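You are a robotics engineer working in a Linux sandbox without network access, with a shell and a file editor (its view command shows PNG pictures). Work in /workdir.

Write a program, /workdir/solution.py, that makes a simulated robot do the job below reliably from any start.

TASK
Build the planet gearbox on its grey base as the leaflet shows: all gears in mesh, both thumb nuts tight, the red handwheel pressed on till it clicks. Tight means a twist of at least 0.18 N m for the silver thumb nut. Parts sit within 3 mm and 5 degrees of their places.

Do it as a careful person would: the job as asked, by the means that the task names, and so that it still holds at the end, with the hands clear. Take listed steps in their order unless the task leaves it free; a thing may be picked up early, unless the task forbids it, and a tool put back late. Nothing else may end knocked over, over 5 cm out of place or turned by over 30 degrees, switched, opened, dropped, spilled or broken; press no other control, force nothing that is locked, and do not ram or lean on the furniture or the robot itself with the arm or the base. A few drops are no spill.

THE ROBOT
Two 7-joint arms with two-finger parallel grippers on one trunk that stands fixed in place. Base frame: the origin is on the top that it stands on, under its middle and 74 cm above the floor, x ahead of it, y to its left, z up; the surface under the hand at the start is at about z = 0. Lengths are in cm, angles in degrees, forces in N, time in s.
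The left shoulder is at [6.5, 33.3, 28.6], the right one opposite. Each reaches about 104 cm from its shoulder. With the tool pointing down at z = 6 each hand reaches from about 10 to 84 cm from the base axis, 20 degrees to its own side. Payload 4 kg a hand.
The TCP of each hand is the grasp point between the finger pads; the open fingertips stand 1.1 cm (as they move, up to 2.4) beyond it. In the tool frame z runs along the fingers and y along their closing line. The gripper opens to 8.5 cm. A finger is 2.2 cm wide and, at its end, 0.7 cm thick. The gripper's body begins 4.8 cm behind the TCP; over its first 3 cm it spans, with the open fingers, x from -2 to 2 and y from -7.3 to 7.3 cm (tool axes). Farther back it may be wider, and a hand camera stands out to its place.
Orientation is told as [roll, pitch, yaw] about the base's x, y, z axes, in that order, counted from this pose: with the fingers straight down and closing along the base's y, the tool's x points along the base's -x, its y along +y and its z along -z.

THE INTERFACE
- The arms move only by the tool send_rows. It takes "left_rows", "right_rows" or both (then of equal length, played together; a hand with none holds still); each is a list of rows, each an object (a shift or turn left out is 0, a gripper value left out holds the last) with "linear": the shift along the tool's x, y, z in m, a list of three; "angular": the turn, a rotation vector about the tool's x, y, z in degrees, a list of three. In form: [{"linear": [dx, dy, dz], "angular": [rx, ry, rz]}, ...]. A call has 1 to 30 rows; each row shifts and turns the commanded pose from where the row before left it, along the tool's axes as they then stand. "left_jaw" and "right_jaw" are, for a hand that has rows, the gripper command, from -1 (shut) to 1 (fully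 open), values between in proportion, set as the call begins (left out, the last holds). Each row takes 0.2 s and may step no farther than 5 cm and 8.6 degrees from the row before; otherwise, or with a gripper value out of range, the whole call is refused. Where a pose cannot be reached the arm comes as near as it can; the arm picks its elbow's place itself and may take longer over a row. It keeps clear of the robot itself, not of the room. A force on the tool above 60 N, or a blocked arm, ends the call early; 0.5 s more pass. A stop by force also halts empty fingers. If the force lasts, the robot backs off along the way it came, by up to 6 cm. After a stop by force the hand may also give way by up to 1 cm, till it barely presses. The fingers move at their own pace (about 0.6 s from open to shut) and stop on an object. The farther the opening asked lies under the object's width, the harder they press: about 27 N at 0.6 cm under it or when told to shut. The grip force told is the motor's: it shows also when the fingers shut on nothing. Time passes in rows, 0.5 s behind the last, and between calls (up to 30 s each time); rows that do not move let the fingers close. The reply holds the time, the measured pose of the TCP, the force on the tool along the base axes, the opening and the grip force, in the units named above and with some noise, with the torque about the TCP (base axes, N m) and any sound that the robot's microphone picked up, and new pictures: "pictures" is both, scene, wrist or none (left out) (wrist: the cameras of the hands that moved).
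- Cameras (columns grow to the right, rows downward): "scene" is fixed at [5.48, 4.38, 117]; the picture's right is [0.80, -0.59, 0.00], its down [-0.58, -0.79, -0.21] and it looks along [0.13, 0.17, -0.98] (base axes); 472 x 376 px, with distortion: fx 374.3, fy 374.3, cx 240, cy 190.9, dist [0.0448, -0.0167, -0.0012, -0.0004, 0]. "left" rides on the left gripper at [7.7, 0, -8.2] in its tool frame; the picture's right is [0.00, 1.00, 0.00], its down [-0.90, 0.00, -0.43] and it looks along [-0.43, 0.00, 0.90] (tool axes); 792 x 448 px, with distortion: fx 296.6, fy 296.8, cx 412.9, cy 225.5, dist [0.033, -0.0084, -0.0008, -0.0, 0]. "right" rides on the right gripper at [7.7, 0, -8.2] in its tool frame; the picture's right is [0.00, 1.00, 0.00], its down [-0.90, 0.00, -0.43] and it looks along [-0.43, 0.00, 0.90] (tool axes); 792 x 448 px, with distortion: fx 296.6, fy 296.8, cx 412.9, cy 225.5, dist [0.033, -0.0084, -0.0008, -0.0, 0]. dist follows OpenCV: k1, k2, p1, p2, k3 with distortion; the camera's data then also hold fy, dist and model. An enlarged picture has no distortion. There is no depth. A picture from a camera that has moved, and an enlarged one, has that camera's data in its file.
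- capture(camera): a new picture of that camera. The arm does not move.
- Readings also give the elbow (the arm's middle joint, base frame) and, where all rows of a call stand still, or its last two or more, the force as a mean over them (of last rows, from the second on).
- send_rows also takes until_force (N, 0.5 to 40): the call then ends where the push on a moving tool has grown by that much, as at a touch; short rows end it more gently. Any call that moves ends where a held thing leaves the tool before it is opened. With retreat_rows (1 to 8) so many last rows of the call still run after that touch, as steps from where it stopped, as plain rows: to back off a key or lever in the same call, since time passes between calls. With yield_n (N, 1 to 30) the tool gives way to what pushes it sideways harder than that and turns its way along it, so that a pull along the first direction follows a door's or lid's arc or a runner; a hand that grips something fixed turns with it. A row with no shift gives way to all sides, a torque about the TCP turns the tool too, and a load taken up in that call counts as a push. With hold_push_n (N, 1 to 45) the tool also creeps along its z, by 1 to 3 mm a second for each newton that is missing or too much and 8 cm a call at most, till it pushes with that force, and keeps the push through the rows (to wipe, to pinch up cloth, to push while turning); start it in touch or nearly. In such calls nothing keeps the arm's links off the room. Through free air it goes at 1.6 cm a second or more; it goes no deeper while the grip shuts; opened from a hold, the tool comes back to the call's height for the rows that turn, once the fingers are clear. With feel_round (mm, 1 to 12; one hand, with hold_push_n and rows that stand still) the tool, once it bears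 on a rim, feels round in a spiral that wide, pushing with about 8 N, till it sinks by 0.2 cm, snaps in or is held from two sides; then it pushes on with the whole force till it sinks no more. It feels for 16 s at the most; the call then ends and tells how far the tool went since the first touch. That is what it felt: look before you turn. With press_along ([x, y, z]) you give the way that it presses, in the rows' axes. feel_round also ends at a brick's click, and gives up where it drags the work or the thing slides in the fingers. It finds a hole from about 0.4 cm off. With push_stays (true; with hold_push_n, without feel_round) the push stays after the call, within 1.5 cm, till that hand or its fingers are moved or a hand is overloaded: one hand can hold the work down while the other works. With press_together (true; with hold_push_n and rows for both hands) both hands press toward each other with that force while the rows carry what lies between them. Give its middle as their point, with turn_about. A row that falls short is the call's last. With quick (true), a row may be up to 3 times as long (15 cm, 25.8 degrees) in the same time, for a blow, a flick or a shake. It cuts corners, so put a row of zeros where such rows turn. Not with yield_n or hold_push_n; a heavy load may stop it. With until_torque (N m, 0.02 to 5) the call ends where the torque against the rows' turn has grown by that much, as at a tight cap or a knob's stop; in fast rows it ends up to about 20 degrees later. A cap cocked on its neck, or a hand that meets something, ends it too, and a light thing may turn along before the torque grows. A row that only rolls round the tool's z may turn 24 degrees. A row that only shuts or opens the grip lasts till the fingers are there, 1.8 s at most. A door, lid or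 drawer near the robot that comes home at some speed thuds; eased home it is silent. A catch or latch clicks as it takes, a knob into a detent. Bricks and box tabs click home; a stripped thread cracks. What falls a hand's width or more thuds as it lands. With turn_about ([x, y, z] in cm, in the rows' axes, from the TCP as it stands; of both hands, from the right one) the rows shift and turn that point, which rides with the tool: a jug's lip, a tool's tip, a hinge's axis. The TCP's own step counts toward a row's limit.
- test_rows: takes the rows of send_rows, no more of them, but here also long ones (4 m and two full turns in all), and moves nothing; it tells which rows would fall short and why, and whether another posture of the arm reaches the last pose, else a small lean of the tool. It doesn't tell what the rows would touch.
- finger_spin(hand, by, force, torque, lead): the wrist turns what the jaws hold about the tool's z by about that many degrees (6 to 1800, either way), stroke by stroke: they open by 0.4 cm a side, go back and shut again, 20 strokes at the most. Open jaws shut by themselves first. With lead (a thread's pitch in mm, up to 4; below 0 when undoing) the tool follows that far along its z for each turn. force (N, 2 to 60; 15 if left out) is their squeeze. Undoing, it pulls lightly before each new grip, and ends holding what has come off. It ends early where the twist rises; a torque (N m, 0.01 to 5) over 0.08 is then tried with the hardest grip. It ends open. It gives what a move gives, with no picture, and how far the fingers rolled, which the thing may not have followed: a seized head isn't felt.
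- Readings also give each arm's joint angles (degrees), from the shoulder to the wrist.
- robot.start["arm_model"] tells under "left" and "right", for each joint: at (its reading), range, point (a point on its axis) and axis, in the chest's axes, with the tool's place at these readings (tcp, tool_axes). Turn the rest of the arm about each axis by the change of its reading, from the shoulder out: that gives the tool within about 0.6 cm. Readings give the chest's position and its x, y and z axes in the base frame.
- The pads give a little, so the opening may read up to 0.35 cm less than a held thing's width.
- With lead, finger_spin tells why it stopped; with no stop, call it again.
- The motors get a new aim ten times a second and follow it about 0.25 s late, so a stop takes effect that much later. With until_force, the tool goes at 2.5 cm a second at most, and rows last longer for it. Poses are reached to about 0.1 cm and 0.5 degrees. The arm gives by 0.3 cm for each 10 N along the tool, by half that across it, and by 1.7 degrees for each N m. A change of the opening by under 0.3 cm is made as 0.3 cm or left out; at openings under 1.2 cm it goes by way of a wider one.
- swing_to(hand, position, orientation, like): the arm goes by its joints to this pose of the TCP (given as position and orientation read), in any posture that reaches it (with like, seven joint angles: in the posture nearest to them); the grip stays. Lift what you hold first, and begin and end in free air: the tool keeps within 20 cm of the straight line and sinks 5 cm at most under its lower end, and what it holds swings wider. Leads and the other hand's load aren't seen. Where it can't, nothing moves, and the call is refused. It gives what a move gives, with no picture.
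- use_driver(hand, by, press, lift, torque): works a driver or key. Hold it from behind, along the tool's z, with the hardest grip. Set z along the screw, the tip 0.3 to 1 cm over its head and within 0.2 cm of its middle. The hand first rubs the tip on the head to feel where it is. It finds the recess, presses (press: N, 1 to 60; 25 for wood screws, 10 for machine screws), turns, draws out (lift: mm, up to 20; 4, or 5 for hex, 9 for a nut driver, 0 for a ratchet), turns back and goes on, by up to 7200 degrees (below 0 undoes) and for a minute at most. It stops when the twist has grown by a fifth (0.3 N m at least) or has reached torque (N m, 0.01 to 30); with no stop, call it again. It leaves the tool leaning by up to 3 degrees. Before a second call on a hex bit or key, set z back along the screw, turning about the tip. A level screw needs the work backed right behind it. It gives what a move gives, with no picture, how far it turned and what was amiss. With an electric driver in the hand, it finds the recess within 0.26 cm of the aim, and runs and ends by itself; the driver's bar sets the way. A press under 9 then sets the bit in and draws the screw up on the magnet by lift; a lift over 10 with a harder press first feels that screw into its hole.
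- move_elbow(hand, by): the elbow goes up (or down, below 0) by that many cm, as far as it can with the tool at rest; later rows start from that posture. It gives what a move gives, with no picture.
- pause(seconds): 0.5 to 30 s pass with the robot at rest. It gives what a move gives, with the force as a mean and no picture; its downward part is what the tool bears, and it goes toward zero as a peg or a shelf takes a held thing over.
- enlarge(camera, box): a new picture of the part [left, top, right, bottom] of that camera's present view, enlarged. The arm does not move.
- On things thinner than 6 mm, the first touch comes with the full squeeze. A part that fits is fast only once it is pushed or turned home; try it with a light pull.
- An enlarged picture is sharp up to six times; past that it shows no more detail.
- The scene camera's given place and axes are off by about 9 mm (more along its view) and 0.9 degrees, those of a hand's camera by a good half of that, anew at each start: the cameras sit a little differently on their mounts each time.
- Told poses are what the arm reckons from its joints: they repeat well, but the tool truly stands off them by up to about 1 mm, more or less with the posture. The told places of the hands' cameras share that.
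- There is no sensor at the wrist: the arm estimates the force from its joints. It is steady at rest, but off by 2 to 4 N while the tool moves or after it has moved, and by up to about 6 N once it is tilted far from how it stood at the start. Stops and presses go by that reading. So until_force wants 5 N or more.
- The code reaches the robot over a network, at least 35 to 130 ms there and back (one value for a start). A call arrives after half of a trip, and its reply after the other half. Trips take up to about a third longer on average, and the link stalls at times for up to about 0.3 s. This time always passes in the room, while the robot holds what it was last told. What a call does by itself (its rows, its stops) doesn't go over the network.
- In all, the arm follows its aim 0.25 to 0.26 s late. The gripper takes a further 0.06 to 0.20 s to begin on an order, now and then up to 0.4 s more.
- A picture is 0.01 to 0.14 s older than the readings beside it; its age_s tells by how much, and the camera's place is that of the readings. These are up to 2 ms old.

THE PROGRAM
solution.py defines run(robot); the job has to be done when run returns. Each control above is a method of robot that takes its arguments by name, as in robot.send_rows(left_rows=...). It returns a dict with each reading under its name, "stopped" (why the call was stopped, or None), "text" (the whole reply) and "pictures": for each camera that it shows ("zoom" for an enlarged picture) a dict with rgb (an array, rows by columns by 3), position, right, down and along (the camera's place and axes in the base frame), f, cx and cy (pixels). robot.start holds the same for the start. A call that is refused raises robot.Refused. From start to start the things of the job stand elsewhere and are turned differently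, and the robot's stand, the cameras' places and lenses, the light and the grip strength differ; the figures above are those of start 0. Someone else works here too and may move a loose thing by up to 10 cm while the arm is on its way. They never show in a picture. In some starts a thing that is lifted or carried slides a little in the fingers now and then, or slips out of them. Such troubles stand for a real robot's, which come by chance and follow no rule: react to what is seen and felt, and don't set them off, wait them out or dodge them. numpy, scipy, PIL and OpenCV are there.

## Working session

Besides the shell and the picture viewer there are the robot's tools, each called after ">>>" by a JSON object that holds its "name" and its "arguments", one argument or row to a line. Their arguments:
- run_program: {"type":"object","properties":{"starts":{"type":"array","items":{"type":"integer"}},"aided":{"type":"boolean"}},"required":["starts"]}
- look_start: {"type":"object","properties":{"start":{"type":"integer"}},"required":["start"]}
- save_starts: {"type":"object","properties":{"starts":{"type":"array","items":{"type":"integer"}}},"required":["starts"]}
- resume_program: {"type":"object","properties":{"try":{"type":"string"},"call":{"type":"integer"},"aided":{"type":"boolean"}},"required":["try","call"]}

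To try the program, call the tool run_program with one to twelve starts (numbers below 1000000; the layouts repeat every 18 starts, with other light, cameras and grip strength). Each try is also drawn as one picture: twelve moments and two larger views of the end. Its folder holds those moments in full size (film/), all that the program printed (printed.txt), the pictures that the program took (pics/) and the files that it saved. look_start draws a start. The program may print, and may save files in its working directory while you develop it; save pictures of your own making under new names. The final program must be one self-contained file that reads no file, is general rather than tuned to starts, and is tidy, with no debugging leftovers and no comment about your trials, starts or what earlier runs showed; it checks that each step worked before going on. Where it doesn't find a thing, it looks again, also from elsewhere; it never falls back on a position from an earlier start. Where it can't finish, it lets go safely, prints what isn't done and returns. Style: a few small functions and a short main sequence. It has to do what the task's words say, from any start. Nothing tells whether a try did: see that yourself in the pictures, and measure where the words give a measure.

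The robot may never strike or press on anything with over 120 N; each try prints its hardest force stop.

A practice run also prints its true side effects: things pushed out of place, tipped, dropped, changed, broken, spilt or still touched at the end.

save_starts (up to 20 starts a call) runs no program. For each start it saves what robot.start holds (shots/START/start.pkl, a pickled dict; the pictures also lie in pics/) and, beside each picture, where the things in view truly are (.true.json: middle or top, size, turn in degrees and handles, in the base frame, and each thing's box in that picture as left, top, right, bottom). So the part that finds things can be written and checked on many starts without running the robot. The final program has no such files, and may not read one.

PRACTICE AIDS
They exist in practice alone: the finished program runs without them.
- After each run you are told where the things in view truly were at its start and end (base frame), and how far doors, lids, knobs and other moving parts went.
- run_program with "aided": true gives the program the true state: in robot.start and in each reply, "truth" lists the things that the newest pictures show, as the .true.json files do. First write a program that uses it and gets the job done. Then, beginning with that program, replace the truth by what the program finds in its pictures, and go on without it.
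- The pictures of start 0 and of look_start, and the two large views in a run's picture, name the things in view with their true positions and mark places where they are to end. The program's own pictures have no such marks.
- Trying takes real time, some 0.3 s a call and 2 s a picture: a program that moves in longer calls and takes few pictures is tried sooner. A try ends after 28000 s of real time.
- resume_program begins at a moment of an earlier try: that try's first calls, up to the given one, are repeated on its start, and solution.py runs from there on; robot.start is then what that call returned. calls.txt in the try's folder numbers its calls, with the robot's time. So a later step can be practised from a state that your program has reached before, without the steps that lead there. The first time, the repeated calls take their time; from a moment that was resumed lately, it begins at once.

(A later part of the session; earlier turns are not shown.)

```bash
cd /workdir && ls && wc -l src/*.py && cat mkd.sh mk.sh lg.sh && cat dev/main.py dev/dbg.py dev/state.py
```

```text
__pycache__
dev
lg.sh
mk.sh
mkd.sh
pics
runs
shots
solution.py
src
start0
sum.py
  222 src/a_shapes.py
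  157 src/b_vision.py
  153 src/c_arm.py
  153 src/d_bench.py
   78 src/e_base.py
  163 src/f_parts.py
  181 src/g_grip.py
  183 src/h_fit.py
   59 src/i_main.py
 1349 total
#!/bin/bash
# development build; optional: a saved state to resume from, and extra files
cd /workdir; r=$1; shift
./mk.sh dev/dbg.py dev/state.py dev/main.py "$@"
[ -n "$r" ] && sed -i "s#^RESUME = None#RESUME = '/workdir/runs/$r'#" solution.py
true
#!/bin/bash
# builds solution.py: the sources, then any development files given
cd /workdir; cat src/[a-z]_*.py "$@" > solution.py; python3 -m py_compile solution.py && wc -l solution.py
#!/bin/bash
# the last run's log without swings and looks
d=${1:-$(ls -d /workdir/runs/* | tail -1)}
grep -v -e swing0 -e '  look' $d/log.txt | sed 's/ j \[[^]]*\]//; s/  */ /g; s/stopped in row/STOP/' | cut -c1-${W:-170}


RESUME = None
_survey = survey
def _wrap(k, name, step, *details):
    def f(bench, *d):
        log('=====', k, name, 'cpu', round(_tm.process_time()), 'wall', round(_tm.time() - _T0))
        step(bench, *d)
        save(bench, str(k))
    return (name, f, *details)
_T0 = _tm.time()
STEPS = [_wrap(k, *s) for k, s in enumerate(STEPS)]
def survey(robot):
    if RESUME:
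        return restore(robot, RESUME)
    bench = _survey(robot)
    for h in bench.hands: log('CAL', h.base[:3, 3], turn_of(h.base), h.mount_error[:3, 3], turn_of(h.mount_error))
    log('COUNT', {k: len(bench.loose(k)) for k in KINDS if len(bench.loose(k)) != KINDS[k].count}, 'odd', [(t.kind, t.middle.round(1).tolist(), round(lean_of(t.pose)), round(float(t.score), 2)) for t in bench.things if t.kind in KINDS and (lean_of(t.pose) > 1 or t.score < SURE)])
    save(bench, 'scan')
    return bench
#TAIL
if RESUME and RESUME.split('s_')[-1][:-4].isdigit(): STEPS = STEPS[int(RESUME.split('s_')[-1][:-4]) + 1:]


# ---- development only
import pickle as _pk, time as _tm, sys as _sys
np.set_printoptions(suppress=True, precision=2, linewidth=200)
_LOG = open('log.txt', 'w', buffering=1)
_N = [0, 0]
def log(*a):
    print(*a, file=_LOG)
_B = []
_binit = Bench.__init__
def _binit2(self, *a):
    _binit(self, *a); _B[:] = [self]
Bench.__init__ = _binit2
_look, _call = Hand.look, Hand.call
def _look2(self, point, size, screens=()):
    v = _look(self, point, size, screens)
    _N[0] += 1
    v.id = _N[0]
    pic = dict(self.readings['pictures']['zoom'])
    pic['rgb'] = cv2.imencode('.png', pic['rgb'][..., ::-1])[1]
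    _pk.dump(dict(pic=pic, err=self.mount_error, tool=self.pose, gap=self.gap, hand=self.name, point=np.array(point), size=size, base=self.base,
                  screens=[(t.kind, t.pose) for t in screens], things=[(t.kind, t.pose, t.fitted, t.score) for b in _B for t in b.things], load=self.load and (self.load.kind, self.load.pose), who=_sys._getframe(1).f_code.co_name), open(f'v{_N[0]:03d}.pkl', 'wb'))
    log(f'  look v{_N[0]:03d}', self.name, _sys._getframe(1).f_code.co_name, np.array(point), size)
    return v
def _call2(self, control, **a):
    r = _call(self, control, **a)
    _N[1] += 1
    if control not in ('enlarge', 'pause', 'test_rows', 'capture') or (control == 'pause' and a['seconds'] != 0.5):
        n = self.name
        opts = {k: (np.round(v, 2).tolist() if not isinstance(v, str) else v) for k, v in a.items() if not k.endswith('_rows') and k not in ('hand', 'like', 'position', 'orientation')}
        known = ('t', 'stopped', 'text', 'pictures', 'truth')
        extra = {k: v for k, v in r.items() if k not in known and 'went since' not in k and 'stopped' not in k and not k.startswith(('left_', 'right_', 'chest', 'left joints', 'right joints'))}
        log(f'    #{_N[1]} {r["t"]} {n[0]} {control[:5]}{len(a.get(n+"_rows", []))}', opts or '', r[n + '_position'], r[n + '_orientation'], 'F', r.get(n + '_mean force', r[n + '_wrist_force']), 'g', r[n + '_finger_gap'], r[n + '_grip_force'],
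            'j', np.round(r[n + '_joint angles']).astype(int).tolist(), r['stopped'] or '', extra or '')
    return r
Hand.look, Hand.call = _look2, _call2


def save(bench, tag):
    hs = [{k: v for k, v in h.__dict__.items() if k not in ('robot', 'readings', 'load')} for h in bench.hands]
    td = lambda t: dict(kind=t.kind, pose=t.pose, fitted=t.fitted, score=t.score)
    loads = [h.load and td(h.load) for h in bench.hands]
    extra = {k: v for k, v in bench.__dict__.items() if k not in ('hands', 'things')}
    _pk.dump((hs, loads, extra, [td(t) for t in bench.things], _N), open(f's_{tag}.pkl', 'wb'))
    log('SAVE', tag, 'call', _N[1])


def restore(robot, path):
    hs, loads, extra, things, n = _pk.load(open(path, 'rb'))
    _N[:] = n
    readings, hands = dict(robot.start), []
    for d, l in zip(hs, loads):
        h = Hand.__new__(Hand); h.__dict__.update(d, robot=robot, readings=readings, load=l and Thing(**l)); hands.append(h)
    bench = Bench.__new__(Bench); bench.__dict__.update(extra, hands=hands, things=[Thing(**t) for t in things])
    _B[:] = [bench]
    return bench
```

```bash
cd /workdir && cat src/a_shapes.py src/b_vision.py
```

```text
"""Builds the planet gearbox on its grey base, in the order of the leaflet.

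Lengths are in cm and angles in degrees; a pose is a 4 x 4 matrix. Things are found by
laying the edges of their shapes over enlarged pictures of the hand cameras.
"""
from dataclasses import dataclass, replace
from itertools import islice, product

import cv2
import numpy as np
from numpy.linalg import inv, norm
from scipy.optimize import least_squares
from scipy.spatial import KDTree
from scipy.spatial.transform import Rotation


class Trouble(Exception):
    """A step did not work out."""


# ---------------------------------------------------------------- poses

def frame(at=(0, 0, 0), turn=(0, 0, 0)):
    pose = np.eye(4)
    pose[:3, :3] = Rotation.from_rotvec(np.asarray(turn, float), degrees=True).as_matrix()
    pose[:3, 3] = at
    return pose


def spin(angle):
    return frame(turn=(0, 0, angle))


def up(height):
    return frame((0, 0, height))


def apply(pose, points):
    return np.asarray(points, float) @ pose[:3, :3].T + pose[:3, 3]


def turn_of(pose):
    return Rotation.from_matrix(pose[:3, :3]).as_rotvec(degrees=True)


def bearing(vector):
    return np.degrees(np.arctan2(vector[1], vector[0]))


def lean_of(pose):
    return np.degrees(np.arccos(np.clip(pose[2, 2], -1, 1)))


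def wrap(angle, period=360):
    return (angle + period / 2) % period - period / 2


def polar(radius, angle):
    return np.stack([radius * np.cos(np.radians(angle)), radius * np.sin(np.radians(angle))], -1)


def unit(vectors):
    return vectors / (norm(vectors, axis=-1, keepdims=True) + 1e-12)


def grid(reach, step, axes=((1, 0, 0), (0, 1, 0))):
    ticks = np.arange(-round(reach / step), round(reach / step) + 1) * step
    return np.array(list(product(ticks, repeat=len(axes)))) @ np.array(axes, float)


# ---------------------------------------------------------------- shapes

def circle(radius, centre=(0, 0)):
    return polar(radius, np.arange(0, 360, 7.5)) + centre


def box(x0, x1, y0, y1):
    return np.array([(x0, y0), (x1, y0), (x1, y1), (x0, y1)], float)


def toothed(count, flank):
    """The outline of a gear; flank holds (radius, half width) from a tooth's root to its tip."""
    radius, half = np.array(flank).T
    side = np.degrees(np.arcsin(half / radius))
    angles = np.r_[-side, side[::-1]] + np.arange(count)[:, None] * 360 / count
    return polar(np.r_[radius, radius[::-1]], angles).reshape(-1, 2)


def along_outline(outline, step):
    """Evenly spaced points of a closed outline, and its direction at each."""
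    sides = np.roll(outline, -1, 0) - outline
    ends = np.cumsum(norm(sides, axis=1))
    way = np.arange(step / 2, ends[-1], step)
    k = np.searchsorted(ends, way)
    return outline[k] + sides[k] - unit(sides[k]) * (ends[k] - way)[:, None], unit(sides[k])


def at_height(points, z):
    return np.c_[points, np.full(len(points), z)]


class Solid:
    """A stack of prisms, each given as (its top, outline, outlines of holes or islands...)."""

    def __init__(self, bottom, *layers, step=0.14):
        self.levels = np.array([bottom] + [layer[0] for layer in layers], float)
        self.outlines = [layer[1:] for layer in layers]
        self.step = step
        self.radius = max(norm(o, axis=1).max() for group in self.outlines for o in group)
        self.middle = np.array([0, 0, (self.levels[0] + self.levels[-1]) / 2])
        self.size = np.hypot(self.radius, self.middle[2] - bottom)
        self.cell = self.radius / 250
        self.filled = np.zeros((len(layers) + 2, 512, 512), np.uint8)
        for mask, group in zip(self.filled[1:], self.outlines):
            cv2.fillPoly(mask, [np.int32(np.round(16 * (o / self.cell + 256))) for o in group], 1, shift=4)
        self.core = np.array([cv2.erode(mask, np.ones((3, 3))) for mask in self.filled])
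        self.rims, self.rim_ways = map(np.vstack, zip(*self.open_rims()))
        self.skin = np.vstack(list(self.face_points(max(0.4, 2.5 * step))))

    def prisms(self):
        return [(z0, z1, o) for z0, z1, group in zip(self.levels, self.levels[1:], self.outlines) for o in group]

    def holds(self, points, masks):
        column, row = np.moveaxis(np.clip(points[..., :2] / self.cell + 256.5, 0, 511).astype(int), -1, 0)
        return masks[np.searchsorted(self.levels, points[..., 2]), row, column] > 0

    def face_points(self, step):
        for z0, z1, outline in self.prisms():
            for z in np.linspace(z0, z1, int((z1 - z0) / step) + 2):
                yield at_height(along_outline(outline, step)[0], z)
        for z in self.levels[1:]:
            points = grid(self.radius, step) + (0, 0, z)
            yield points[self.holds(points - (0, 0, 0.01), self.filled) & ~self.holds(points + (0, 0, 0.01), self.filled)]

    def open_rims(self):
        for z0, z1, outline in self.prisms():
            points, ways = along_outline(outline, self.step)
            across = ways[:, ::-1] * [1, -1] * max(0.03, 1.6 * self.cell)
            if self.holds(at_height(points - across, (z0 + z1) / 2), self.filled).mean() < 0.5:
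                across = -across
            for z, beyond in ((z0, z0 - 0.01), (z1, z1 + 0.01)):
                bare = ~self.holds(at_height(points - across, beyond), self.filled)
                yield at_height(points, z)[bare], at_height(ways, 0)[bare]

    def edges(self, eye):
        """Points and directions of the rims, and of the upright edges that bound it as seen from eye."""
        points = [self.rims]
        for z0, z1, outline in self.prisms():
            sides, sight = np.roll(outline, -1, 0) - outline, eye[:2] - outline
            facing = sides[:, 0] * sight[:, 1] > sides[:, 1] * sight[:, 0]
            corners = outline[facing != np.roll(facing, 1)]
            step = self.step * norm(eye) / max(norm(eye[:2]), 0.1)
            points += [at_height(corners, z) for z in np.arange(z0 + step, z1 - step / 2, step)]
        points = np.vstack(points)
        return points, np.vstack([self.rim_ways, np.tile([0, 0, 1], (len(points) - len(self.rims), 1))])

    def hides(self, points, eye):
        """Whether the solid is in the way from each of the points to the eye."""
        rays = unit(eye - points)
        nearest = ((self.middle - points) * rays).sum(1)
        ends = np.sort((self.levels[[0, -1]] - points[:, 2:]) / (rays[:, 2:] + 1e-9))
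        enter = np.maximum(np.maximum(ends[:, 0], nearest - self.size), 0.12)
        leave = np.minimum(np.minimum(ends[:, 1], nearest + self.size), norm(eye - points, axis=1))
        hidden = (enter < leave) & (norm(points + nearest[:, None] * rays - self.middle, axis=1) < self.size)
        depths = np.linspace(enter[hidden], leave[hidden], 32, axis=1)[..., None]
        hidden[hidden] = self.holds(points[hidden, None] + rays[hidden, None] * depths, self.core).any(1)
        return hidden


GEAR = toothed(12, [(1.42, 0.185), (1.70, 0.215), (1.88, 0.175), (2.05, 0.09)])
RING_TEETH = toothed(36, [(5.20, 0.305), (5.72, 0.135)])
AXLE_SEATS = polar(3.6, np.array([0, 120, 240]))
STUD_SEATS = np.array([(0, -8.8), (0, 8.8)])
HALF_PLATE = np.array([(-3, 4.1), (-2.9, 4.32), (-2.7, 4.4), (-1.75, 4.42), (-1.6, 4.6), (-1.6, 9.3), (-1.5, 9.7),
                       (-1.2, 10), (-0.8, 10.1), (0.8, 10.1), (1.2, 10), (1.5, 9.7), (1.6, 9.3), (1.6, 4.5),
                       (1.7, 4.2), (4.6, 1.6), (4.75, 1.35), (4.8, 1.05)])
PLATE_OUTLINE = np.vstack([HALF_PLATE, HALF_PLATE[::-1] * [1, -1]])
BASE_END = np.array([(7.5, 10.5), (1, 10.5), (1, 12.5), (-1, 12.5), (-1, 10.5), (-7.5, 10.5)])
BASE = Solid(-1.6, (-1.3, np.vstack([BASE_END, -BASE_END])), (-1, box(-7.5, 7.5, -10.5, 10.5)),
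             (0, box(-7.5, 7.5, -10.5, 10.5), circle(0.6), *[circle(0.6, c) for c in AXLE_SEATS]),
             (4.55, *[circle(0.39, c) for c in STUD_SEATS]), (4.7, *[circle(0.3, c) for c in STUD_SEATS]), step=0.3)
BASE_HEIGHT = 1.6
POST = Solid(0, (50, circle(5.5)), step=0.8)
LEAFLET = Solid(-21, (21, np.array([(-9.65, 0), (9.65, 0), (5.1, 26.5)])), step=0.6)
MAST = Solid(0, (4, circle(5.8)), (9.9, box(-12, 7.3, -3.2, 3.2)), (50, box(-20, 1.5, -3.2, 3.2)), step=0.5)
FIXTURES = dict(base=BASE, post=POST, mast=MAST, leaflet=LEAFLET)
SHAPES = dict(
    axle=Solid(0, (0.2, circle(0.45)), (4.4, circle(0.6)), (4.6, circle(0.45)), step=0.1),
    sun=Solid(0, (0.2, circle(0.45)), (1, circle(0.6)), (2.2, GEAR), (6.3, circle(0.6)), (6.5, circle(0.45))),
    planet=Solid(0, (1.2, GEAR, circle(0.64)), (2.4, circle(1.04), circle(0.64))),
    ring=Solid(0, (1.4, circle(6.9), RING_TEETH), step=0.2),
    spacer=Solid(0, (2.5, circle(1), circle(0.46)), step=0.1),
    plate=Solid(0, (0.9, PLATE_OUTLINE, circle(0.92), *[circle(0.64, c) for c in AXLE_SEATS],
                    *[circle(0.45, c) for c in STUD_SEATS]), step=0.25),
    bush=Solid(0, (0.9, circle(0.88), circle(0.63)), (1.7, circle(1.3), circle(0.63)), step=0.1),
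    nut=Solid(0, (0.6, circle(0.9), circle(0.43)), (1.7, circle(1.38), circle(0.43)), step=0.1),
    wheel=Solid(0, (1, circle(1.05), circle(0.62)), (2.15, circle(2.17)), (2.38, circle(1.95)), (2.4, circle(1))),
    holder=Solid(0, (1.6, box(-2.5, 2.5, -10, 10), *[circle(0.65, (0, y)) for y in (-6.6, -0.6, 3.6, 7.8)]), step=0.3),
)


@dataclass(eq=False)
class Thing:
    kind: str
    pose: np.ndarray
    fitted: bool = False
    score: float = 1.0
    solid: Solid = None

    def __post_init__(self):
        self.solid = self.solid or {**SHAPES, **FIXTURES}[self.kind]

    @property
    def middle(self):
        return apply(self.pose, self.solid.middle)

    @property
    def skin(self):
        return apply(self.pose, self.solid.skin)

    def hides(self, points, eye):
        return self.solid.hides(apply(inv(self.pose), points), apply(inv(self.pose), eye))


# ---------------------------------------------------------------- pictures

class View:
    """An enlarged picture, the pose of its camera, and the things that may hide others in it."""

    def __init__(self, picture, mount_error, screens=()):
        self.rgb, self.focus = picture["rgb"], picture["f"]
        self.centre = np.array([picture["cx"], picture["cy"]])
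        self.told = camera_pose(picture)
        self.pose = self.told @ mount_error
        self.screens = list(screens)
        self.limit = np.array(self.rgb.shape[1::-1]) - 1
        logs = np.log(cv2.GaussianBlur(self.rgb.astype(np.float32), (0, 0), 0.9) + 20)
        self.tones = np.dstack([logs.mean(2), 1.5 * (logs[..., 0] - logs[..., 1]), logs[..., 2] - logs[..., 1]])
        self.explained = np.zeros(self.rgb.shape[:2], bool)
        self.maps = {}

    def pixels(self, points, camera=None):
        seen = apply(inv(self.pose if camera is None else camera), points)
        return self.centre + self.focus * seen[..., :2] / np.maximum(seen[..., 2:], 0.1)

    def ground(self, pixels, height=0.0):
        rays = (pixels - self.centre) / self.focus @ self.pose[:3, :2].T + self.pose[:3, 2]
        return self.pose[:3, 3] + rays * (height - self.pose[2, 3]) / np.minimum(rays[..., 2:], -0.01)

    def scale(self, point):
        """Pixels to a cm at a point."""
        return self.focus / max(apply(inv(self.pose), point)[2], 0.1)

    def shows(self, points, margin=4):
        pixels = self.pixels(points)
        shown = ((pixels > margin) & (pixels < self.limit - margin)).all(1)
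        for thing in self.screens:
            shown[shown] = ~thing.hides(points[shown], self.pose[:3, 3])
        return shown

    def edges_of(self, solid, pose):
        """The solid's edge points in sight (own frame), their pixels and normals, and what share they are of those that face the camera."""
        eye = apply(inv(pose), self.pose[:3, 3])
        points, ways = solid.edges(eye)
        facing = np.flatnonzero(~solid.hides(points, eye))
        shown = facing[self.shows(apply(pose, points[facing]))]
        pixels, further = (self.pixels(apply(pose, points[shown] + step * ways[shown])) for step in (0, 0.01))
        return points[shown], pixels, unit(further - pixels)[:, ::-1] * [1, -1], len(shown) / len(facing)

    def nearest_edges(self, pixels, normals, reach):
        """How far along each normal the picture has an edge, and how clear that is (0 to 1)."""
        steps = np.arange(-reach - 2, reach + 3)
        profile = 0
        for aside in (-1.5, 0, 1.5):
            at = np.float32((pixels + aside * normals[:, ::-1] * [1, -1])[:, None] + steps[:, None] * normals[:, None])
            profile += cv2.remap(self.tones, at[..., 0], at[..., 1], cv2.INTER_CUBIC, None, cv2.BORDER_REPLICATE) / 3
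        slope = norm(profile[:, 2:] - profile[:, :-2], axis=2) / 2
        before, here, after = slope[:, :-2], slope[:, 1:-1], slope[:, 2:]
        merit = ((here >= before) & (here >= after)) * np.sqrt(here) * np.exp(-0.5 * (steps[2:-2] / reach) ** 2)
        best = np.arange(len(pixels)), merit.argmax(1)
        fine = (before - after)[best] / np.minimum(2 * (before - 2 * here + after)[best], -1e-6)
        clear = np.clip((here[best] - 0.005) / 0.012, 0, 1) * (merit[best] > 0)
        return steps[2:-2][best[1]] + np.clip(fine, -0.5, 0.5), clear

    def disregard(self, things, pixels):
        """Takes the edges of known things, so many pixels wide, for explained."""
        for thing in things:
            self.explained[tuple(self.edges_of(thing.solid, thing.pose)[1].astype(int).T[::-1])] = True
        self.explained = widen(self.explained, pixels) > 0

    def edge_field(self):
        """For each pixel: how strong an edge is there, and the cosine and sine of twice its direction."""
        dx, dy = (cv2.Sobel(self.tones, -1, *order, scale=1 / 8) for order in ((1, 0), (0, 1)))
        cos2, sin2 = (cv2.GaussianBlur(a.sum(2), (0, 0), 1.2) for a in (dx * dx - dy * dy, 2 * dx * dy))
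        power = np.hypot(cos2, sin2) + 1e-12
        return np.sqrt(power) * ~self.explained, cos2 / power, sin2 / power

    def edge_maps(self, spread):
        """For eight directions: how clearly an edge runs across that direction within spread pixels."""
        if spread not in self.maps:
            strength, cos2, sin2 = self.edge_field()
            clear = np.clip((strength - 0.004) / 0.012, 0, 1)
            maps = [clear * np.maximum(c * cos2 + s * sin2, 0) ** 2 for c, s in polar(1, np.arange(8) * 45)]
            self.maps[spread] = np.array([cv2.blur(widen(m, spread), (spread + 1 | 1,) * 2) for m in maps])
        return self.maps[spread]

    def agreement(self, solid, pose, shifts=np.zeros((1, 3)), tolerance=0.04):
        """How well the picture bears out the solid's edges (0 to 1), for each shift of the pose. Each direction counts alike."""
        _, pixels, normals, in_sight = self.edges_of(solid, pose)
        if len(pixels) < 12:
            return np.zeros(len(shifts))
        some = np.unique(np.linspace(0, len(pixels) - 1, 160).astype(int))
        direction = np.round(bearing(normals[some].T) / 22.5).astype(int) % 8
        weights = 1 / (np.bincount(direction // 2)[direction // 2] + 0.1 * len(some))
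        middle = apply(pose, solid.middle)
        maps = self.edge_maps(int(np.ceil(tolerance * self.scale(middle) / 2) * 2))
        moved = pixels[some] + (self.pixels(middle + shifts) - self.pixels(middle))[:, None]
        column, row = np.clip(moved + 0.5, 0, self.limit).astype(int).T
        return min(1, in_sight / 0.7) * np.average(maps[direction[:, None], row, column], axis=0, weights=weights)


def widen(image, reach):
    return cv2.dilate(np.float32(image), cv2.getStructuringElement(cv2.MORPH_ELLIPSE, (2 * reach + 1,) * 2))


def camera_pose(picture):
    axes = Rotation.from_matrix(np.c_[picture["right"], picture["down"], picture["along"]])
    return frame(picture["position"], axes.as_rotvec(degrees=True))


def likely_poses(views, solid, poses, shifts, tolerance, count):
    """The few poses, each at its best shift, that agree most with the pictures."""
    found = []
    for pose in poses:
        scores = sum(view.agreement(solid, pose, shifts, tolerance) for view in views)
        found.append((scores.max(), frame(shifts[scores.argmax()]) @ pose))
    return [pose for _, pose in sorted(found, key=lambda pair: -pair[0])[:count]]


def fit_edges(views, solid, model, leeway, reaches):
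    """Fits the numbers of model(numbers) -> (pose, camera mount error or None); leeway is how far each may stray."""
    numbers, stiffness = np.zeros(len(leeway)), np.diag(1 / np.square(leeway))

    def misfit(values):
        pose, error = model(values)
        return np.concatenate([((view.pixels(apply(pose, points), None if error is None else view.told @ error)
                                 - goals) * normals).sum(1) / slack for view, points, goals, normals, slack, _ in matches])

    for reach in reaches:
        pose, error = model(numbers)
        matches = []
        for view in views:
            view.pose = view.pose if error is None else view.told @ error
            points, pixels, normals, _ = view.edges_of(solid, pose)
            if len(points) < 12:
                return numbers
            span = max(3, round(reach * view.scale(apply(pose, solid.middle))))
            offsets, clear = view.nearest_edges(pixels, normals, span)
            matches.append((view, points, pixels + offsets[:, None] * normals, normals, max(1, span / 4), clear))
        clear, miss = np.concatenate([match[-1] for match in matches]), misfit(numbers)
        slopes = np.array([(misfit(numbers + nudge) - miss) / 1e-3 for nudge in 1e-3 * np.eye(len(numbers))]).T
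        change = np.zeros(len(numbers))
        for power in (1, 1, 1, 2, 2, 2):
            weighted = slopes.T * clear / (1 + (miss + slopes @ change) ** 2) ** power
            change = -np.linalg.solve(weighted @ slopes + stiffness, weighted @ miss + stiffness @ numbers)
        numbers = numbers + change
    return numbers


def refine(views, solid, pose, leeway, axes=np.eye(4), reaches=(0.25, 0.15, 0.1, 0.06, 0.04)):
    """The pose that fits best, and its score in the worst picture. leeway: shifts along and turns about the axes, then its own spin."""
    pivot = axes.copy()
    pivot[:3, 3] = apply(pose, solid.middle)

    def model(numbers):
        return pivot @ frame(numbers[:3], numbers[3:6]) @ inv(pivot) @ pose @ spin(numbers[6]), None

    fitted = model(fit_edges(views, solid, model, np.maximum(leeway, 1e-4), reaches))[0]
    return fitted, min(view.agreement(solid, fitted)[0] for view in views)
```

```bash
cd /workdir && cat src/c_arm.py src/d_bench.py src/e_base.py
```

```text
# ---------------------------------------------------------------- the arms

DOWN = frame(turn=(180, 0, 0))
OPEN = 8.5


def tool_pose(at, heading, tilt=0):
    """Fingers down, the camera on the side of heading; tilt swings the fingers away from that side."""
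    return frame(at) @ spin(heading) @ pitch(tilt) @ DOWN


def pitch(angle):
    return frame(turn=(0, angle, 0))


def fingertip(gap):
    """How far the fingertips stand beyond the TCP."""
    return np.sqrt(5.75 ** 2 - (gap / 2 - 0.55) ** 2) - 3.3


def hand_boxes(gap):
    """The room that the hand takes, as (low corner, high corner) in the tool frame; y stands for both sides."""
    tip, pad = fingertip(gap), gap / 2
    return np.array([[(-1.1, pad, tip - 1.2), (1.1, pad + 0.8, tip)], [(-1.2, pad, tip - 3.8), (1.2, pad + 1.5, tip - 1.2)],
                     [(-2, pad, -4.8), (2, pad + 3.5, tip - 3.8)], [(-2.3, 0, -7.8), (2.3, 7.6, -4.5)],
                     [(-6.3, 0, -38), (6.3, 7.6, -7.8)], [(2, 0, -14), (11.3, 4.2, -6)]])


def fingers_solid(gap):
    tip, pad = fingertip(gap), max(gap / 2, 0.05)
    return Solid(-8, *[(z, box(-x, x, pad, pad + y), box(-x, x, -pad - y, -pad))
                       for z, x, y in ((tip - 3.8, 2, 5), (tip - 1.2, 1.15, 1.5), (tip + 0.05, 1.15, 0.9))], step=2)


def between(start, goal, share):
    pose = start @ frame(turn=turn_of(inv(start) @ goal) * share)
    pose[:3, 3] += (goal - start)[:3, 3] * share
    return pose


class Hand:
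    def __init__(self, robot, name, readings):
        self.robot, self.name, self.readings = robot, name, readings
        model = robot.start["arm_model"][name]
        joints = np.array(model["point"] + [model["tcp"]]) + robot.start["chest position"]
        self.shoulder = np.r_[joints[0, :2], joints[1, 2]]
        self.links = norm(joints[[3, 5, 7]] - joints[[1, 3, 5]], axis=1)
        self.side = np.sign(model["axis"][0][2])
        self.lens = robot.start["pictures"][name]
        self.mount = inv(self.pose) @ camera_pose(self.lens)
        self.mount_error = np.eye(4)
        self.base = None
        self.load = None
        self.heard = ""

    def read(self, what):
        return np.array(self.readings[f"{self.name}_{what}"], float)

    @property
    def pose(self):
        turn = Rotation.from_euler("xyz", self.read("orientation"), degrees=True).as_rotvec(degrees=True)
        return frame(self.read("position"), turn) @ DOWN @ spin(180)

    @property
    def gap(self):
        return float(self.read("finger_gap"))

    def call(self, control, **arguments):
        try:
            reply = getattr(self.robot, control)(**arguments)
        except self.robot.Refused as refusal:
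            raise Trouble(f"{control} was refused: {refusal}") from None
        self.readings.update(reply)
        self.heard += str(reply.get("heard", ""))
        return reply

    def posture(self, tool):
        """The arm's angles for a tool pose with the elbow straight up: swivel, stoop, bend, twist, nod and roll."""
        upper, fore, last = self.links
        wrist = apply(tool, (0, 0, -last)) - self.shoulder
        bend = np.degrees(np.arccos(np.clip((wrist @ wrist - upper ** 2 - fore ** 2) / (2 * upper * fore), -1, 1)))
        stoop = bearing((wrist[2], norm(wrist[:2]))) - bearing(polar(fore, bend) + (upper, 0))
        rest = inv(spin(bearing(wrist)) @ pitch(stoop + bend)) @ tool
        return np.array([bearing(wrist), stoop, bend, bearing(rest[:2, 2]), lean_of(rest), bearing(rest[2, :2] * [1, -1])])

    def slack(self, tool):
        """By how many degrees the arm stays within its ranges at a tool pose."""
        angles = self.posture(tool)
        return min(*(angles - (-115, -40, 18, -120, 12, -162)), *((115, 90, 141, 120, 112, 162) - angles))

    def joints_at(self, tool):
        """Where the elbow and the wrist are at a tool pose."""
        swivel, stoop = self.posture(tool)[:2]
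        elbow = self.shoulder + apply(spin(swivel) @ pitch(stoop), (0, 0, self.links[0]))
        return np.array([elbow, apply(tool, (0, 0, -self.links[2]))])

    def arc(self, start, goal, step):
        """Poses at most step cm apart that lead round the shoulder from start to goal."""
        ends = [pose[:3, 3] - self.shoulder for pose in (start, goal)]
        ends = np.array([[norm(end[:2]), bearing(end), end[2], *self.posture(pose)] for end, pose in zip(ends, (start, goal))])
        length = norm((ends[1] - ends[0])[:3] * (1, np.radians(ends[:, 0].max()), 1))
        count = int(max(length, 0.1 * abs(ends[1] - ends[0])[3:].max()) / step) + 1
        return [frame(self.shoulder + np.r_[polar(out, angle), z]) @ spin(swivel) @ pitch(stoop + bend) @ spin(twist)
                @ pitch(nod) @ spin(roll + 180)
                for out, angle, z, swivel, stoop, bend, twist, nod, roll in np.linspace(*ends, count + 1)[1:]]

    def send(self, rows, **options):
        if "gap" in options:
            options[f"{self.name}_jaw"] = float(np.clip(2 * options.pop("gap") / OPEN - 1, -1, 1))
        return self.call("send_rows", **{f"{self.name}_rows": rows}, **options)

    def follow(self, poses, **options):
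        """Goes through the poses, a row to each."""
        steps = [inv(a) @ b for a, b in zip([self.pose] + poses, poses)]
        rows = [dict(linear=(step[:3, 3] / 100).tolist(), angular=turn_of(step).tolist()) for step in steps]
        for first in range(0, len(rows), 28):
            reply = self.send(rows[first:first + 28] + [{}] * 2, **options)
            if reply["stopped"]:
                break
        return reply

    def move(self, goal, step=1.5, **options):
        """Goes straight to a pose nearby, at most step cm to a row."""
        start = self.pose
        count = int(max(norm((goal - start)[:3, 3]) / step, norm(turn_of(inv(start) @ goal)) / 6)) + 1
        return self.follow([between(start, goal, (k + 1) / count) for k in range(count)], **options)

    def swing(self, goal):
        """Goes to a pose by the joints, and ends with the elbow straight up."""
        swivel, stoop, bend, twist, nod, roll = self.posture(goal)
        like = [self.side * swivel, stoop, 0, bend, -self.side * twist, nod, -self.side * roll]
        turn = Rotation.from_matrix((goal @ spin(180) @ DOWN)[:3, :3]).as_euler("xyz", degrees=True)
        try:
            return self.call("swing_to", hand=self.name, position=goal[:3, 3].tolist(), orientation=turn.tolist(),
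                             like=np.array(like).tolist())
        except Trouble as refusal:
            log('REFUSED', refusal)
            return self.follow(self.arc(self.pose, goal, 0.6))

    def set_gap(self, gap):
        return self.send([{}] * 4, gap=gap)

    def look(self, point, size, screens=()):
        """An enlarged picture that shows about size cm round a point."""
        self.call("pause", seconds=0.5)
        seen = apply(inv(self.pose @ self.mount @ self.mount_error), point)
        limit = np.array(self.lens["rgb"].shape[1::-1])
        half = np.clip(size / 2 * self.lens["f"] / seen[2], limit[1] / 12, limit[1] / 2.2) * limit / limit[1]
        centre = np.clip(self.lens["f"] * seen[:2] / seen[2] + (self.lens["cx"], self.lens["cy"]), half, limit - half)
        reply = self.call("enlarge", camera=self.name, box=np.r_[centre - half, centre + half].astype(int).tolist())
        return View(reply["pictures"]["zoom"], self.mount_error, [Thing("fingers", self.pose, solid=fingers_solid(self.gap)), *screens])


# ---------------------------------------------------------------- the bench, and ways across it

BENCH = np.array([40, 60])
PARK_HEIGHT = 48


class Bench:
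    """What is known of the bench: the base stands in its middle, and walls rise at its far and left edges."""

    def __init__(self, hands, base):
        self.hands, self.base = hands, base
        self.things = [Thing("base", base), Thing("mast", frame()), *[Thing("post", frame((*hand.shoulder[:2], 0))) for hand in hands],
                       *[Thing("leaflet", self.leaflet_at(23, y, 0)) for y in (-12, 12)]]
        self.last_seen = base[:3, 3]

    def leaflet_at(self, x, y, angle):
        return self.base @ frame((x, y, -BASE_HEIGHT)) @ spin(angle) @ frame(turn=(90, 0, 0))

    def forget(self, thing):
        self.things.remove(thing)
        self.last_seen = thing.middle

    def loose(self, kind):
        return [thing for thing in self.things if thing.kind == kind and not thing.fitted]

    def fitted(self, kind):
        return [thing for thing in self.things if thing.kind == kind and thing.fitted]

    def lacks(self, kind):
        """Whether a part of this kind is still missing, or has not been made out for sure."""
        return sum(thing.kind == kind and thing.score > SURE for thing in self.things) < KINDS[kind].count

    def note(self, thing):
        """Adds a thing that was seen; where that makes too many of its kind, the least sure one goes."""
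        self.things = [other for other in self.things if other not in self.loose(thing.kind) or norm(other.middle - thing.middle) > 1.5]
        self.things.append(thing)
        if len(self.loose(thing.kind) + self.fitted(thing.kind)) > KINDS[thing.kind].count:
            self.things.remove(min(self.loose(thing.kind), key=lambda other: other.score))

    def screens(self, part):
        """The things that may hide some of a part."""
        return [thing for thing in self.things if thing is not part and norm((thing.middle - part.middle)[:2]) < thing.solid.size + 12]

    def tall(self):
        return [thing for thing in self.things if thing.kind in ("post", "mast", "leaflet")]

    def obstacles(self, hand, but=()):
        waiting = [apply(other.pose @ up(-48), POST.skin * (1.6, 1.6, 1)) for other in self.hands
                   if other is not hand and parked(other)]
        return np.vstack(waiting + [thing.skin for thing in self.things if thing not in but])

    def within(self, points, margin):
        return (abs(apply(inv(self.base), points)[..., :2]) < BENCH - margin).all(-1)

    def spots(self, step, margin):
        """Points all over the bench's top."""
        spots = apply(self.base, grid(BENCH.max(), step) - (0, 0, BASE_HEIGHT))
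        return spots[self.within(spots, margin)]

    def from_walls(self, points):
        return (BENCH - apply(inv(self.base), points)[:, :2]).min()

    def clearance(self, hand, tool, gap, obstacles, load=None):
        """How far the arm at a tool pose keeps from the room; load holds the points of a part in the tool frame."""
        boxes = hand_boxes(gap)
        if load is not None:
            boxes = np.r_[boxes, [[load.min(0) * (1, 0, 1), np.where((0, 1, 0), abs(load).max(0), load.max(0))]]]
        corners = np.array([corner for low, high in boxes for corner in product(*zip(low, high))])
        corners = apply(tool, np.vstack([corners, corners * (1, -1, 1)]))
        points = apply(inv(tool), obstacles)
        points = points[(abs(points - (0, 0, -14)) < (16, 16, 26)).all(1)]
        points[:, 1] = abs(points[:, 1])
        outside = np.maximum(boxes[:, :1] - points, points - boxes[:, 1:])
        distances = norm(np.maximum(outside, 0), axis=2) + np.minimum(outside.max(2), 0)
        elbow_room = 4 * (self.from_walls(hand.joints_at(tool)) - 7)
        return min(distances.min(initial=3), self.from_walls(corners), 10 * corners[:, 2].min(), elbow_room)

    def allows(self, hand, tool, gap, obstacles, margin, load=None):
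        return hand.slack(tool) > 0 and self.clearance(hand, tool, gap, obstacles, load) > margin


def room_round(spots, things):
    """How far each spot is from the nearest of the things, seen from above."""
    return KDTree(np.vstack([thing.skin[:, :2] for thing in things])).query(spots[:, :2])[0]


def raised(pose, height):
    return up(max(0, height - pose[2, 3])) @ pose


def route(bench, hand, goal):
    """The corners of a free way to goal: up, across, perhaps by a point well within reach, and down."""
    start, obstacles, gap = hand.pose, bench.obstacles(hand), hand.gap
    load = None if hand.load is None else hand.load.skin

    def free(corners, margin, load):
        return all(hand.slack(pose) > -3 and bench.clearance(hand, pose, gap, obstacles, load) > margin
                   for leg in zip(corners, corners[1:]) for pose in hand.arc(*leg, 1.5))

    level = max(start[2, 3], goal[2, 3])
    detours = [[]] + [[tool_pose((*hand.shoulder[:2] + polar(38, angle), level), angle)]
                      for angle in np.linspace(hand.posture(start)[0], hand.posture(goal)[0], 3)[[1, 0, 2]]]
    for margin, detour, height in product((1.5, 0.6), detours, (0, 8, 10, 12, 14, 16, 19, 24, 31, 38)):
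        across = [raised(pose, height) for pose in (start, *detour, goal)]
        if free(across[:1] + across, margin, load) and free([start, across[0]], -0.5, None) and free([across[-1], goal], 0, None):
            return [start, *across, goal]
    return None


def go(hand, corners):
    """Follows a route: straight by rows where it rises or sinks a little, else by the joints."""
    for start, goal in zip(corners, corners[1:]):
        upright, rise = np.allclose(start[:2], goal[:2]), abs(goal[2, 3] - start[2, 3])
        for pose in [] if upright and rise < 0.01 else hand.arc(start, goal, 10 if upright else 18):
            reply = hand.move(pose) if upright and rise < 10 else hand.swing(pose)
            if reply["stopped"] or norm(hand.read("wrist_force")) > 15:
                raise Trouble(f"the {hand.name} hand was stopped on its way")


def visit(bench, hand, poses):
    """Brings a hand to the first of the poses that it has a way to, with the other hand parked; False if there is none."""
    for pose in islice(poses, 8):
        if route(bench, hand, pose):
            for other in bench.hands:
                if other is not hand and not parked(other):
                    park(bench, other)
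            corners = route(bench, hand, pose)
            if corners:
                go(hand, corners)
                return True
    return False


def travel(bench, hand, goal):
    if not visit(bench, hand, [goal]):
        raise Trouble(f"the {hand.name} hand has no free way")


def parked(hand):
    return hand.pose[2, 3] > PARK_HEIGHT - 2


def park(bench, hand):
    """Lifts a hand high, as far out to its own side as the wall lets it."""
    obstacles = bench.obstacles(hand)
    for angle in np.sign(hand.shoulder[1]) * np.arange(60, -30, -6):
        goal = tool_pose((*hand.shoulder[:2] + polar(42, angle), PARK_HEIGHT), angle)
        corners = bench.allows(hand, goal, OPEN, obstacles, 2.5) and route(bench, hand, goal)
        if corners:
            return go(hand, corners)
    raise Trouble(f"the {hand.name} hand has no place to wait")


# ---------------------------------------------------------------- the base, the cameras' true places and the leaflet

def base_in(view):
    """The pose of the base in a wide view, or None: it is the dark patch that its edges fit."""
    grey = cv2.medianBlur(view.rgb[..., 1], 15)
    depth = cv2.distanceTransform(np.pad(np.uint8(grey < 0.68 * np.percentile(grey, 75)), 1), cv2.DIST_L2, 5)[1:-1, 1:-1]
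    for _ in range(4):
        _, radius, _, pixel = cv2.minMaxLoc(depth)
        cv2.circle(depth, pixel, int(2 * radius) + 1, 0, -1)
        guesses = [frame(view.ground(pixel, BASE_HEIGHT)) @ spin(angle) for angle in range(0, 360, 3)]
        pose, score = max((refine([view], BASE, guess, (2, 2, 2, 1, 1, 0, 5), reaches=(0.6, 0.4, 0.3, 0.2, 0.1))
                           for guess in likely_poses([view], BASE, guesses, grid(5, 0.3), 0.25, 6)), key=lambda fit: fit[1])
        if score > 0.7:
            return frame(view.ground(view.pixels(pose[:3, 3]), BASE_HEIGHT)) @ spin(bearing(pose[:, 0]))
    return None


def find_base(hands):
    """Raises both hands in front of the robot and looks down for the base."""
    for hand in hands:
        hand.move(raised(hand.pose, 38), step=3)
    for hand in sorted(hands, key=lambda hand: -abs(hand.pose[1, 3])):
        hand.swing(tool_pose((36, 0.75 * hand.shoulder[1], 38), 0))
    for size, across, hand in product((42, 60), (0, 15, -15), hands):
        base = base_in(hand.look((30, hand.pose[1, 3] / 2 + across, 0), size))
        if base is not None:
            return base
    raise Trouble("the base is not to be seen")


def calibrate(bench, hand):
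    """Looks at the base from all round, to learn where this hand's camera sits and where this hand has the base."""
    centre, views, seen = bench.base[:3, 3], [], []
    obstacles = bench.obstacles(hand)
    for turn, tilt, aside, back in ((-130, 0, 0, 15), (-65, 20, 2, 13), (0, 0, -3, 14), (65, -20, 3, 13), (130, 0, 0, 12), (40, 0, 0, 10)):
        poses = [tool_pose(centre, bearing(centre - hand.shoulder) + turn, tilt * share) @ frame((0, aside, -back))
                 for share in (1, -1, 0)]
        for pose in [pose for pose in poses if bench.allows(hand, pose, OPEN, obstacles, 2)][:1]:
            travel(bench, hand, pose)
            view = hand.look(centre, 17)
            guess = likely_poses([view], BASE, [bench.base @ up(z) for z in range(-2, 3)], grid(3, 0.2), 0.2, 1)[0]
            base, score = refine([view], BASE, guess, (2, 2, 2, 2, 2, 0, 3), reaches=(0.6, 0.4, 0.3, 0.2, 0.1))
            if score > 0.5:
                views.append(view)
                seen.append(view.pixels(apply(base, BASE.rims[::20])))
    if len(views) < 4:
        raise Trouble(f"the {hand.name} camera does not make out the base")

    def model(numbers):
        return bench.base @ frame(numbers[:3], numbers[3:6]), frame(numbers[6:9], numbers[9:])

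    def misfit(numbers):
        base, error = model(numbers)
        pixels = [view.pixels(apply(base, BASE.rims[::20]), view.told @ error) for view in views]
        return np.r_[np.ravel(np.subtract(pixels, seen)) / 3, numbers / leeway]

    leeway = np.array([3, 3, 0.01, 0.03, 0.03, 3, 0.8, 0.8, 1.5, 0.8, 0.8, 0.8])
    rough = least_squares(misfit, np.zeros(12), loss="soft_l1").x
    fine = fit_edges(views, BASE, lambda numbers: model(rough + numbers), leeway, (0.15, 0.1, 0.05, 0.05))
    hand.base, hand.mount_error = model(rough + fine)
    bench.base = bench.things[0].pose = hand.base


def find_leaflet(bench):
    """Looks at the leaflet behind the base, and puts its true pose in place of the rough ones."""
    guesses = [bench.leaflet_at(26.5, y, angle) for y in range(-12, 13, 3) for angle in range(-10, 11)]
    for turn, tilt, hand in product((0, 15, -15), (30, 20), sorted(bench.hands, key=parked)):
        pose = bench.base @ tool_pose((4, 0, 34), 180 + turn, tilt)
        if bench.allows(hand, pose, OPEN, bench.obstacles(hand), 2) and visit(bench, hand, [pose]):
            view = hand.look(apply(bench.base, (24, 0, 8)), 55)
            guess = likely_poses([view], LEAFLET, guesses, grid(4, 0.15), 0.2, 1)[0]
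            pose, score = refine([view], LEAFLET, guess, (1, 1, 0, 0, 0, 1, 0), reaches=(0.3, 0.3))
            log('LEAFLET', pose[:3, 3], bearing(pose[:, 0]), score)
            if score > 0.7:
                bench.things = [thing for thing in bench.things if thing.kind != "leaflet"] + [Thing("leaflet", pose)]
                return
```

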